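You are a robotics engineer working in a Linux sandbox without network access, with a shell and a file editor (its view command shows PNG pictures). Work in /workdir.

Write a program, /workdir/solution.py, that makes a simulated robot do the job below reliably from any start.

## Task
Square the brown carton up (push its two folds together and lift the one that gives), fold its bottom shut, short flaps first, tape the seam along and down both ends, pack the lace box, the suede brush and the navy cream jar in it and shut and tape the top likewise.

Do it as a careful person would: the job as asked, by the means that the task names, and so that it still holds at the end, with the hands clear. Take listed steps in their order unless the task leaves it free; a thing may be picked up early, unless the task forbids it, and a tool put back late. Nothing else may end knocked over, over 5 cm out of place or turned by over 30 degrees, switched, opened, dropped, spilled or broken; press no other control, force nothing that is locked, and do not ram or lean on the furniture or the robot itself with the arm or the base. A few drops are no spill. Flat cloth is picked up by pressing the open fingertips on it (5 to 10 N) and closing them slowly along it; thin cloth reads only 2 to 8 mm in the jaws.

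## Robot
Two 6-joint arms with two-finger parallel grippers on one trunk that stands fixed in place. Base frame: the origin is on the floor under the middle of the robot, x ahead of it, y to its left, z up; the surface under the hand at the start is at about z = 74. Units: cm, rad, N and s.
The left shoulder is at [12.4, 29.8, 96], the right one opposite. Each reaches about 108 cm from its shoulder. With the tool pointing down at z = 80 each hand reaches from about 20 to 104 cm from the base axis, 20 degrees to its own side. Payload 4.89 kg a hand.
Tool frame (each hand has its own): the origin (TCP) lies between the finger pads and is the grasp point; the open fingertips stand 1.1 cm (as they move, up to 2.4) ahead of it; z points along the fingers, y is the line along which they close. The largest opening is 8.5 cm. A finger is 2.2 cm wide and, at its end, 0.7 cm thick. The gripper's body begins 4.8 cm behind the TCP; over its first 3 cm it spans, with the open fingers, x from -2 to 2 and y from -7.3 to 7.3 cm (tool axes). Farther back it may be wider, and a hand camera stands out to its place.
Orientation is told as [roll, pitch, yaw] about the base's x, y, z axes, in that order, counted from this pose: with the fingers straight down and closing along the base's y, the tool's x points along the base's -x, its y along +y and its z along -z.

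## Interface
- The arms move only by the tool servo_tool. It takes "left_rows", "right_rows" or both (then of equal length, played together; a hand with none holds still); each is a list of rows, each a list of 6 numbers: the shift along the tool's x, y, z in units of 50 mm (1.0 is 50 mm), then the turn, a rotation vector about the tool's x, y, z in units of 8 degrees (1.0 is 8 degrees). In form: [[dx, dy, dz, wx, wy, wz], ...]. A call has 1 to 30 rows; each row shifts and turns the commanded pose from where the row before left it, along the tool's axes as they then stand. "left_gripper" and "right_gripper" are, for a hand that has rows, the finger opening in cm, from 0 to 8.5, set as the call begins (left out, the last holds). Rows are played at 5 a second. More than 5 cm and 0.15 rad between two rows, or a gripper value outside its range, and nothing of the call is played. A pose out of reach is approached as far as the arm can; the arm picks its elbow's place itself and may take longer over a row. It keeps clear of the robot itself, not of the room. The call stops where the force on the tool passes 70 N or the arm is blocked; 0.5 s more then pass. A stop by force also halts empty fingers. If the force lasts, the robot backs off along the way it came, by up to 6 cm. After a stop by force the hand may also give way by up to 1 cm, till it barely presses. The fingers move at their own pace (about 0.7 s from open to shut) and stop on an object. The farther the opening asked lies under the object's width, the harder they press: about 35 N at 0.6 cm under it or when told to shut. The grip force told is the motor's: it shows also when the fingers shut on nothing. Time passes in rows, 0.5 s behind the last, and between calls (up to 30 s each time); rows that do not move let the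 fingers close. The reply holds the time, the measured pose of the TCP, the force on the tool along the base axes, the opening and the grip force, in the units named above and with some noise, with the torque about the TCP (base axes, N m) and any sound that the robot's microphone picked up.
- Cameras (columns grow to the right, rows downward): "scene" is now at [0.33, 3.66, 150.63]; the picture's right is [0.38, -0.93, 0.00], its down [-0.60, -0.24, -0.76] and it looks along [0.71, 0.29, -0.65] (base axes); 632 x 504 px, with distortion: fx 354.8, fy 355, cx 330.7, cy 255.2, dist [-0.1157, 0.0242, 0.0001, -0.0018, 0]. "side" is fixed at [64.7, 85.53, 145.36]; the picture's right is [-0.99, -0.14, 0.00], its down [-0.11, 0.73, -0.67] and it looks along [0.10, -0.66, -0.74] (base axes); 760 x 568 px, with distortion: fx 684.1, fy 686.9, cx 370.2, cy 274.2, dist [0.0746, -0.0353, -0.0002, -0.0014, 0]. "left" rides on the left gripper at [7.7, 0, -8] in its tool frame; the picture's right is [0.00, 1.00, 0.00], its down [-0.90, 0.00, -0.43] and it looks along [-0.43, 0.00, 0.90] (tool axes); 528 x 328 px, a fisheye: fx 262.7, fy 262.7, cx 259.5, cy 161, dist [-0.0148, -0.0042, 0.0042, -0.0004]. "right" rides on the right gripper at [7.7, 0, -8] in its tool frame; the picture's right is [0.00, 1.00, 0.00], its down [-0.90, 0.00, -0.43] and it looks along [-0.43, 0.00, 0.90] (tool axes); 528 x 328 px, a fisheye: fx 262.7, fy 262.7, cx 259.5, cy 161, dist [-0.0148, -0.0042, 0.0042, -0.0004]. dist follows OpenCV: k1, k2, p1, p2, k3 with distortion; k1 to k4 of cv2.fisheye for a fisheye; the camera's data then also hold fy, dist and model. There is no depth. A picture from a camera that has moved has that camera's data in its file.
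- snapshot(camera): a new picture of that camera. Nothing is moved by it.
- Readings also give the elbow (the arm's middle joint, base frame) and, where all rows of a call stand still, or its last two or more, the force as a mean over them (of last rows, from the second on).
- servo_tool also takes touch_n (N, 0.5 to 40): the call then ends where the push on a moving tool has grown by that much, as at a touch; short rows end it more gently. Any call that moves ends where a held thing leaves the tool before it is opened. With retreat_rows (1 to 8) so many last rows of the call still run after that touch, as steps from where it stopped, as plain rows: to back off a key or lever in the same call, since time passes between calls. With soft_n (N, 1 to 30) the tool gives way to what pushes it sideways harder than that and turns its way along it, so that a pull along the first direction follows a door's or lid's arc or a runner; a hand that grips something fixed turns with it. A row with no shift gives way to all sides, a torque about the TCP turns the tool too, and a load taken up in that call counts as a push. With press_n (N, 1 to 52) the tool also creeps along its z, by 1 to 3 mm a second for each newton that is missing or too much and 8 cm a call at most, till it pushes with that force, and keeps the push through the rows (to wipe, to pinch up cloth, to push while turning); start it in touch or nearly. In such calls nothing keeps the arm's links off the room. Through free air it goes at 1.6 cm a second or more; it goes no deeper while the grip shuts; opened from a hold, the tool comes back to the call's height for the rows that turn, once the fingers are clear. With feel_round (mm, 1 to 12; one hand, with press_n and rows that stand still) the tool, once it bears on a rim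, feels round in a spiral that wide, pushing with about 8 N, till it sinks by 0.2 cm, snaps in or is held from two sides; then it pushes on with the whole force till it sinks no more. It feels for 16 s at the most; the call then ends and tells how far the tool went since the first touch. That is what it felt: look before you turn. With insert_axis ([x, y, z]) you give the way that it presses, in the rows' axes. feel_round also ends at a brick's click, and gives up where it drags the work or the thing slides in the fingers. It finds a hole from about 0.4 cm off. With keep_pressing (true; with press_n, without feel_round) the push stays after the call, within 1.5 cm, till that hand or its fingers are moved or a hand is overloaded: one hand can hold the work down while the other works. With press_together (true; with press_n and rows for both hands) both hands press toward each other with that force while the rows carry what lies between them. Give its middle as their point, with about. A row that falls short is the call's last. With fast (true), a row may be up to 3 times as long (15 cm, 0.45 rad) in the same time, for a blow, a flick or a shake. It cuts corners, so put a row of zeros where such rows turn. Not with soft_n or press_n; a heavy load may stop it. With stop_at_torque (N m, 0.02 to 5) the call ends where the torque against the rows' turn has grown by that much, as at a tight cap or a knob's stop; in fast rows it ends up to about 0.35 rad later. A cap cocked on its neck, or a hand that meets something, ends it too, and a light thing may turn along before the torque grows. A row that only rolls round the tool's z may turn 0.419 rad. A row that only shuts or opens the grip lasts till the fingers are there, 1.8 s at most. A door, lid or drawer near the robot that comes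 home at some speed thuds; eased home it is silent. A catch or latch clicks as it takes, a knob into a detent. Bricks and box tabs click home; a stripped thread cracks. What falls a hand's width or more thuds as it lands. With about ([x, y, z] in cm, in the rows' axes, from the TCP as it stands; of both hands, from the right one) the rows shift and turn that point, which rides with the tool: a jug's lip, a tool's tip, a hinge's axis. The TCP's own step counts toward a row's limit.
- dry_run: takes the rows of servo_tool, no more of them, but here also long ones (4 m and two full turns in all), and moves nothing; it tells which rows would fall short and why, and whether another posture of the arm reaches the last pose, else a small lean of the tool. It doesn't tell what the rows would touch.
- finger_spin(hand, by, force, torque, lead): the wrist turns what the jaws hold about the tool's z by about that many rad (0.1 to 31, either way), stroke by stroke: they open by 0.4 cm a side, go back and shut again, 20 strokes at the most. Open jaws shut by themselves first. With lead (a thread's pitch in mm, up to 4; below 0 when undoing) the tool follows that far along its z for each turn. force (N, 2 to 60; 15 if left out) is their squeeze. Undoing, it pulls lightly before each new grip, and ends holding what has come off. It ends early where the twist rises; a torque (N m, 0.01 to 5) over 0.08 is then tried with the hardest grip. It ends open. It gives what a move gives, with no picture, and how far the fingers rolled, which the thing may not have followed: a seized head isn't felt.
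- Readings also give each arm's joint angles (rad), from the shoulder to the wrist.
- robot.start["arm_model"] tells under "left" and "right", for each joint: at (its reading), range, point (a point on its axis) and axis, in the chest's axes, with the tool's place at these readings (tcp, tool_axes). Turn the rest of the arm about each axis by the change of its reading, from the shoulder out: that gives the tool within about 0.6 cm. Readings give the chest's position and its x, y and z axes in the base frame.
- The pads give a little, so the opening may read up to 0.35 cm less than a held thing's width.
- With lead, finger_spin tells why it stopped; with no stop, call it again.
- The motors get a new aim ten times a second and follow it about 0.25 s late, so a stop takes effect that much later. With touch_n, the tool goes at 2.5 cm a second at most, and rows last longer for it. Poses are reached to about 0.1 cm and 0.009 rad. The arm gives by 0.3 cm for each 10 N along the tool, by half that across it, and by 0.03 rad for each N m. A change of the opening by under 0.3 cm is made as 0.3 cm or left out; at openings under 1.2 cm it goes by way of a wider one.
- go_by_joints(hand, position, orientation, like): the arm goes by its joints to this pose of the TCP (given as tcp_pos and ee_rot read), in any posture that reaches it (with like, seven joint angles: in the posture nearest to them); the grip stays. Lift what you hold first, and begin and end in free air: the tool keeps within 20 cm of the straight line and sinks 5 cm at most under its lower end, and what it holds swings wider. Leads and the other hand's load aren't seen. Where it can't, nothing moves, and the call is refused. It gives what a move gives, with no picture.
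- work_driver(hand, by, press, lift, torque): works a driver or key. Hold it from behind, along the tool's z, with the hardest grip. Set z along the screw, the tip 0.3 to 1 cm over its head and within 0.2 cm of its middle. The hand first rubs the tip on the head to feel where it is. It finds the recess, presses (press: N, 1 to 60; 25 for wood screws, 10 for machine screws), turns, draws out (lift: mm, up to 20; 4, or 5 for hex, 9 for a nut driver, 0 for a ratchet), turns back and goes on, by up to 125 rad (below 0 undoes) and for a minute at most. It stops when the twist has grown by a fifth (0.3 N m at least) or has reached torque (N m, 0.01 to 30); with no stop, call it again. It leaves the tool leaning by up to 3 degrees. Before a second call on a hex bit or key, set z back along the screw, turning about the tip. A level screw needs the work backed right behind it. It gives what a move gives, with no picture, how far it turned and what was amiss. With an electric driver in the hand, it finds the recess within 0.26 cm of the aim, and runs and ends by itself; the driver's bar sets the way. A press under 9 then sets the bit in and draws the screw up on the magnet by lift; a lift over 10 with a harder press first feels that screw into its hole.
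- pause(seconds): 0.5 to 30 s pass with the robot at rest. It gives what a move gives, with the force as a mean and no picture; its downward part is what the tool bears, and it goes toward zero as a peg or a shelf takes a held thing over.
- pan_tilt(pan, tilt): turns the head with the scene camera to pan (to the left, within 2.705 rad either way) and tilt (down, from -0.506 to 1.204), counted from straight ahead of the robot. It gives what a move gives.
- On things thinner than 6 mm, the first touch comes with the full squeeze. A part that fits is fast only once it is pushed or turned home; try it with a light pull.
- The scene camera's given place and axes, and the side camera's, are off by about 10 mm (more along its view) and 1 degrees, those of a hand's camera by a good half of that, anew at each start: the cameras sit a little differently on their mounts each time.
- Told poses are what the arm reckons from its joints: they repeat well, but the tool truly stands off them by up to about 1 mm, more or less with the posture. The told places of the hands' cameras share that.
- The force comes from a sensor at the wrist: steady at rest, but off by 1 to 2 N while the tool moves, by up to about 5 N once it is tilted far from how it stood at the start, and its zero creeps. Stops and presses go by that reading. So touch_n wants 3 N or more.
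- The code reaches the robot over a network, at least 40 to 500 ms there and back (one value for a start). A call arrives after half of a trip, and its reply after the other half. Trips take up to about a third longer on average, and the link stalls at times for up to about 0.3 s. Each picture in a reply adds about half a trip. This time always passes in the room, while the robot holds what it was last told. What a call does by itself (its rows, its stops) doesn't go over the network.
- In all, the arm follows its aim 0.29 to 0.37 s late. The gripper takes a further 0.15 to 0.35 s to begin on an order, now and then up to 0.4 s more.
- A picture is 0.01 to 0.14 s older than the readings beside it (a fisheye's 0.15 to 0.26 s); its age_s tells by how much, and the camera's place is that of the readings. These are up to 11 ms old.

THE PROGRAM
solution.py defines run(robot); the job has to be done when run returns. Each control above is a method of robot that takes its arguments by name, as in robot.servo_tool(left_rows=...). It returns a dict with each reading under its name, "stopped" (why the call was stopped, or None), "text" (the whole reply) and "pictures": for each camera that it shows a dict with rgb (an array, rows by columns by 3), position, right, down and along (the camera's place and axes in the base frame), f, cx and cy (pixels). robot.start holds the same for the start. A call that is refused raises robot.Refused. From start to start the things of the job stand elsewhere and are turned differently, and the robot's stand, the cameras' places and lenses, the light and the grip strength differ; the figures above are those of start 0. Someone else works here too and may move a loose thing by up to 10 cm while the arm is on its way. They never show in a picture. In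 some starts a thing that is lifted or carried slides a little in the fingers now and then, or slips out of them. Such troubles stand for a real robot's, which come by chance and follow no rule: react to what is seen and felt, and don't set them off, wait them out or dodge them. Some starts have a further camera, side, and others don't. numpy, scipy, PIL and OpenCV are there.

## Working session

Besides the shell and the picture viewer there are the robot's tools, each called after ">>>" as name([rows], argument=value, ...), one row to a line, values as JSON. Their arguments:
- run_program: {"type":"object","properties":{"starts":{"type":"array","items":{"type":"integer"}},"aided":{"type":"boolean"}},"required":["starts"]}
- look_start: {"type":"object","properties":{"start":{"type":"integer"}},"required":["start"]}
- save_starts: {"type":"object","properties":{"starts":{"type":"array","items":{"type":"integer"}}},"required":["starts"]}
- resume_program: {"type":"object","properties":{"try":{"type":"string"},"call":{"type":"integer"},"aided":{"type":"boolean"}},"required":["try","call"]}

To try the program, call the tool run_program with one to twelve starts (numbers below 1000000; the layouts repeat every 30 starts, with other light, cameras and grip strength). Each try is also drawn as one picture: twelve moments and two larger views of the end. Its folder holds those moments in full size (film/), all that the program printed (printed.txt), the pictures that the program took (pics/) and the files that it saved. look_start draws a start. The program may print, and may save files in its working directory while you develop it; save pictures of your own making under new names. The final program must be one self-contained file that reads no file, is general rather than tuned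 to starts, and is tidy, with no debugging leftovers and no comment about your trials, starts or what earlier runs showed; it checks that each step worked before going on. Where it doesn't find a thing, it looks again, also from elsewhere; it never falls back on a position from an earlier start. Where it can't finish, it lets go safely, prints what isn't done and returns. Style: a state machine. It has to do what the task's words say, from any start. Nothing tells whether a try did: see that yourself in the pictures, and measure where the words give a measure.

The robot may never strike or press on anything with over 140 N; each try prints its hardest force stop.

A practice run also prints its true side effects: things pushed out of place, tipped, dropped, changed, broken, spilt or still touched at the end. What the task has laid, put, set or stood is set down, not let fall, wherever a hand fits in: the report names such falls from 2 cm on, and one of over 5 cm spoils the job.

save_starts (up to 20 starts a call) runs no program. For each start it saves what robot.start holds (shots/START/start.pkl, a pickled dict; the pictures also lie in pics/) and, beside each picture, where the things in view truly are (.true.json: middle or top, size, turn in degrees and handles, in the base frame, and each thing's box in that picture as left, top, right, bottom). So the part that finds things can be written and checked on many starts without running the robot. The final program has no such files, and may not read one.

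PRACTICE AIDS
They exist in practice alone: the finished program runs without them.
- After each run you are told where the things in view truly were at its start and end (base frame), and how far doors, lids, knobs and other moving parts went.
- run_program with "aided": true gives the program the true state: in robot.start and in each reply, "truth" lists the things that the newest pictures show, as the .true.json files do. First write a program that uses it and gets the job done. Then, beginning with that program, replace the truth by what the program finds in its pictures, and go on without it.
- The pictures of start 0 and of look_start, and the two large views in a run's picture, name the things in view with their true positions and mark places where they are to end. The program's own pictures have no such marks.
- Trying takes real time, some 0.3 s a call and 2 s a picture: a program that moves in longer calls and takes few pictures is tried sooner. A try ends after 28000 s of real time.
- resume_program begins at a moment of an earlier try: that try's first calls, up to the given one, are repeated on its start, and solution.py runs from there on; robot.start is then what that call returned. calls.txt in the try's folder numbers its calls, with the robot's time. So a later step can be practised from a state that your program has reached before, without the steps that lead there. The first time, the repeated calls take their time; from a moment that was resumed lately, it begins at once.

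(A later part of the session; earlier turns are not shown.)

View /workdir/tmp/m80_sides.png

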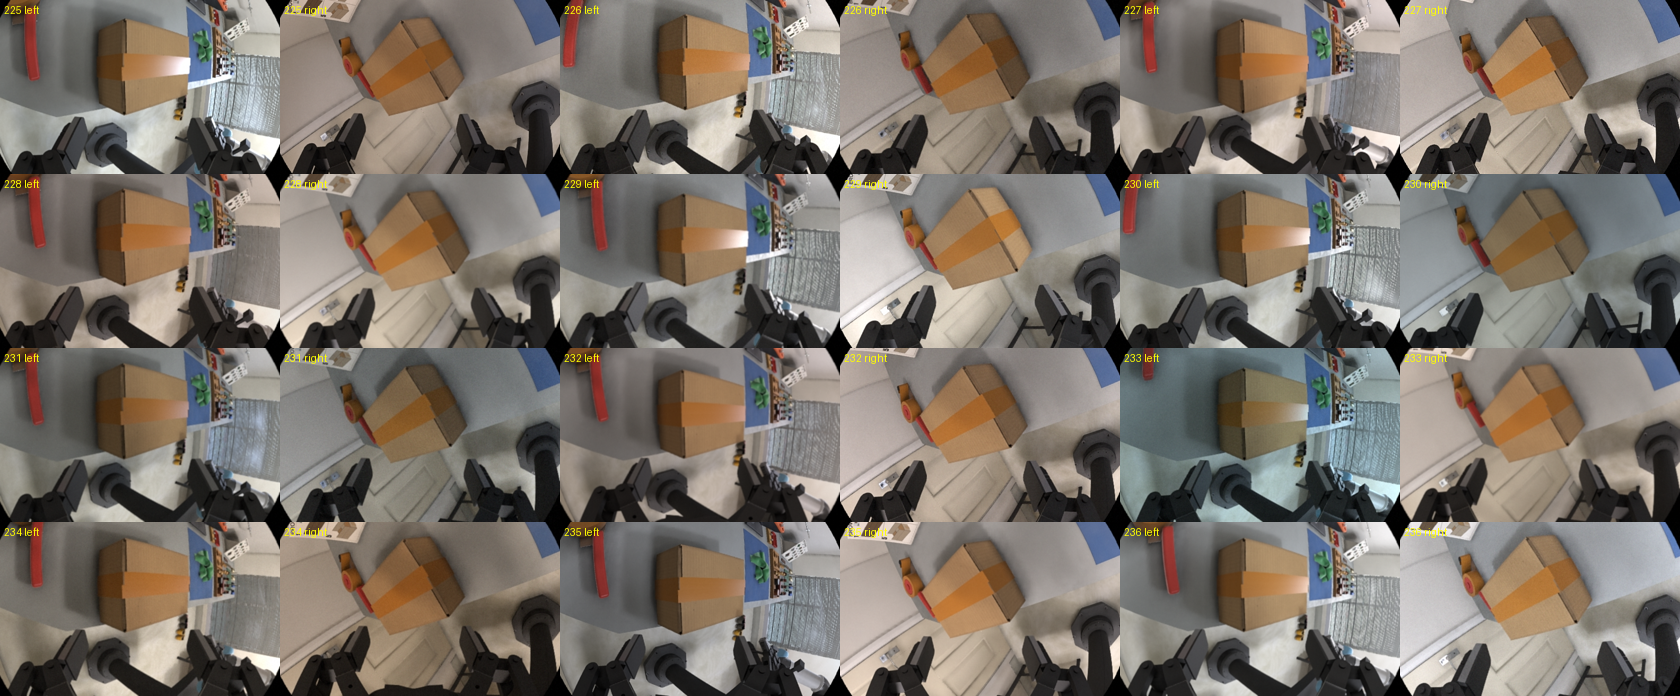

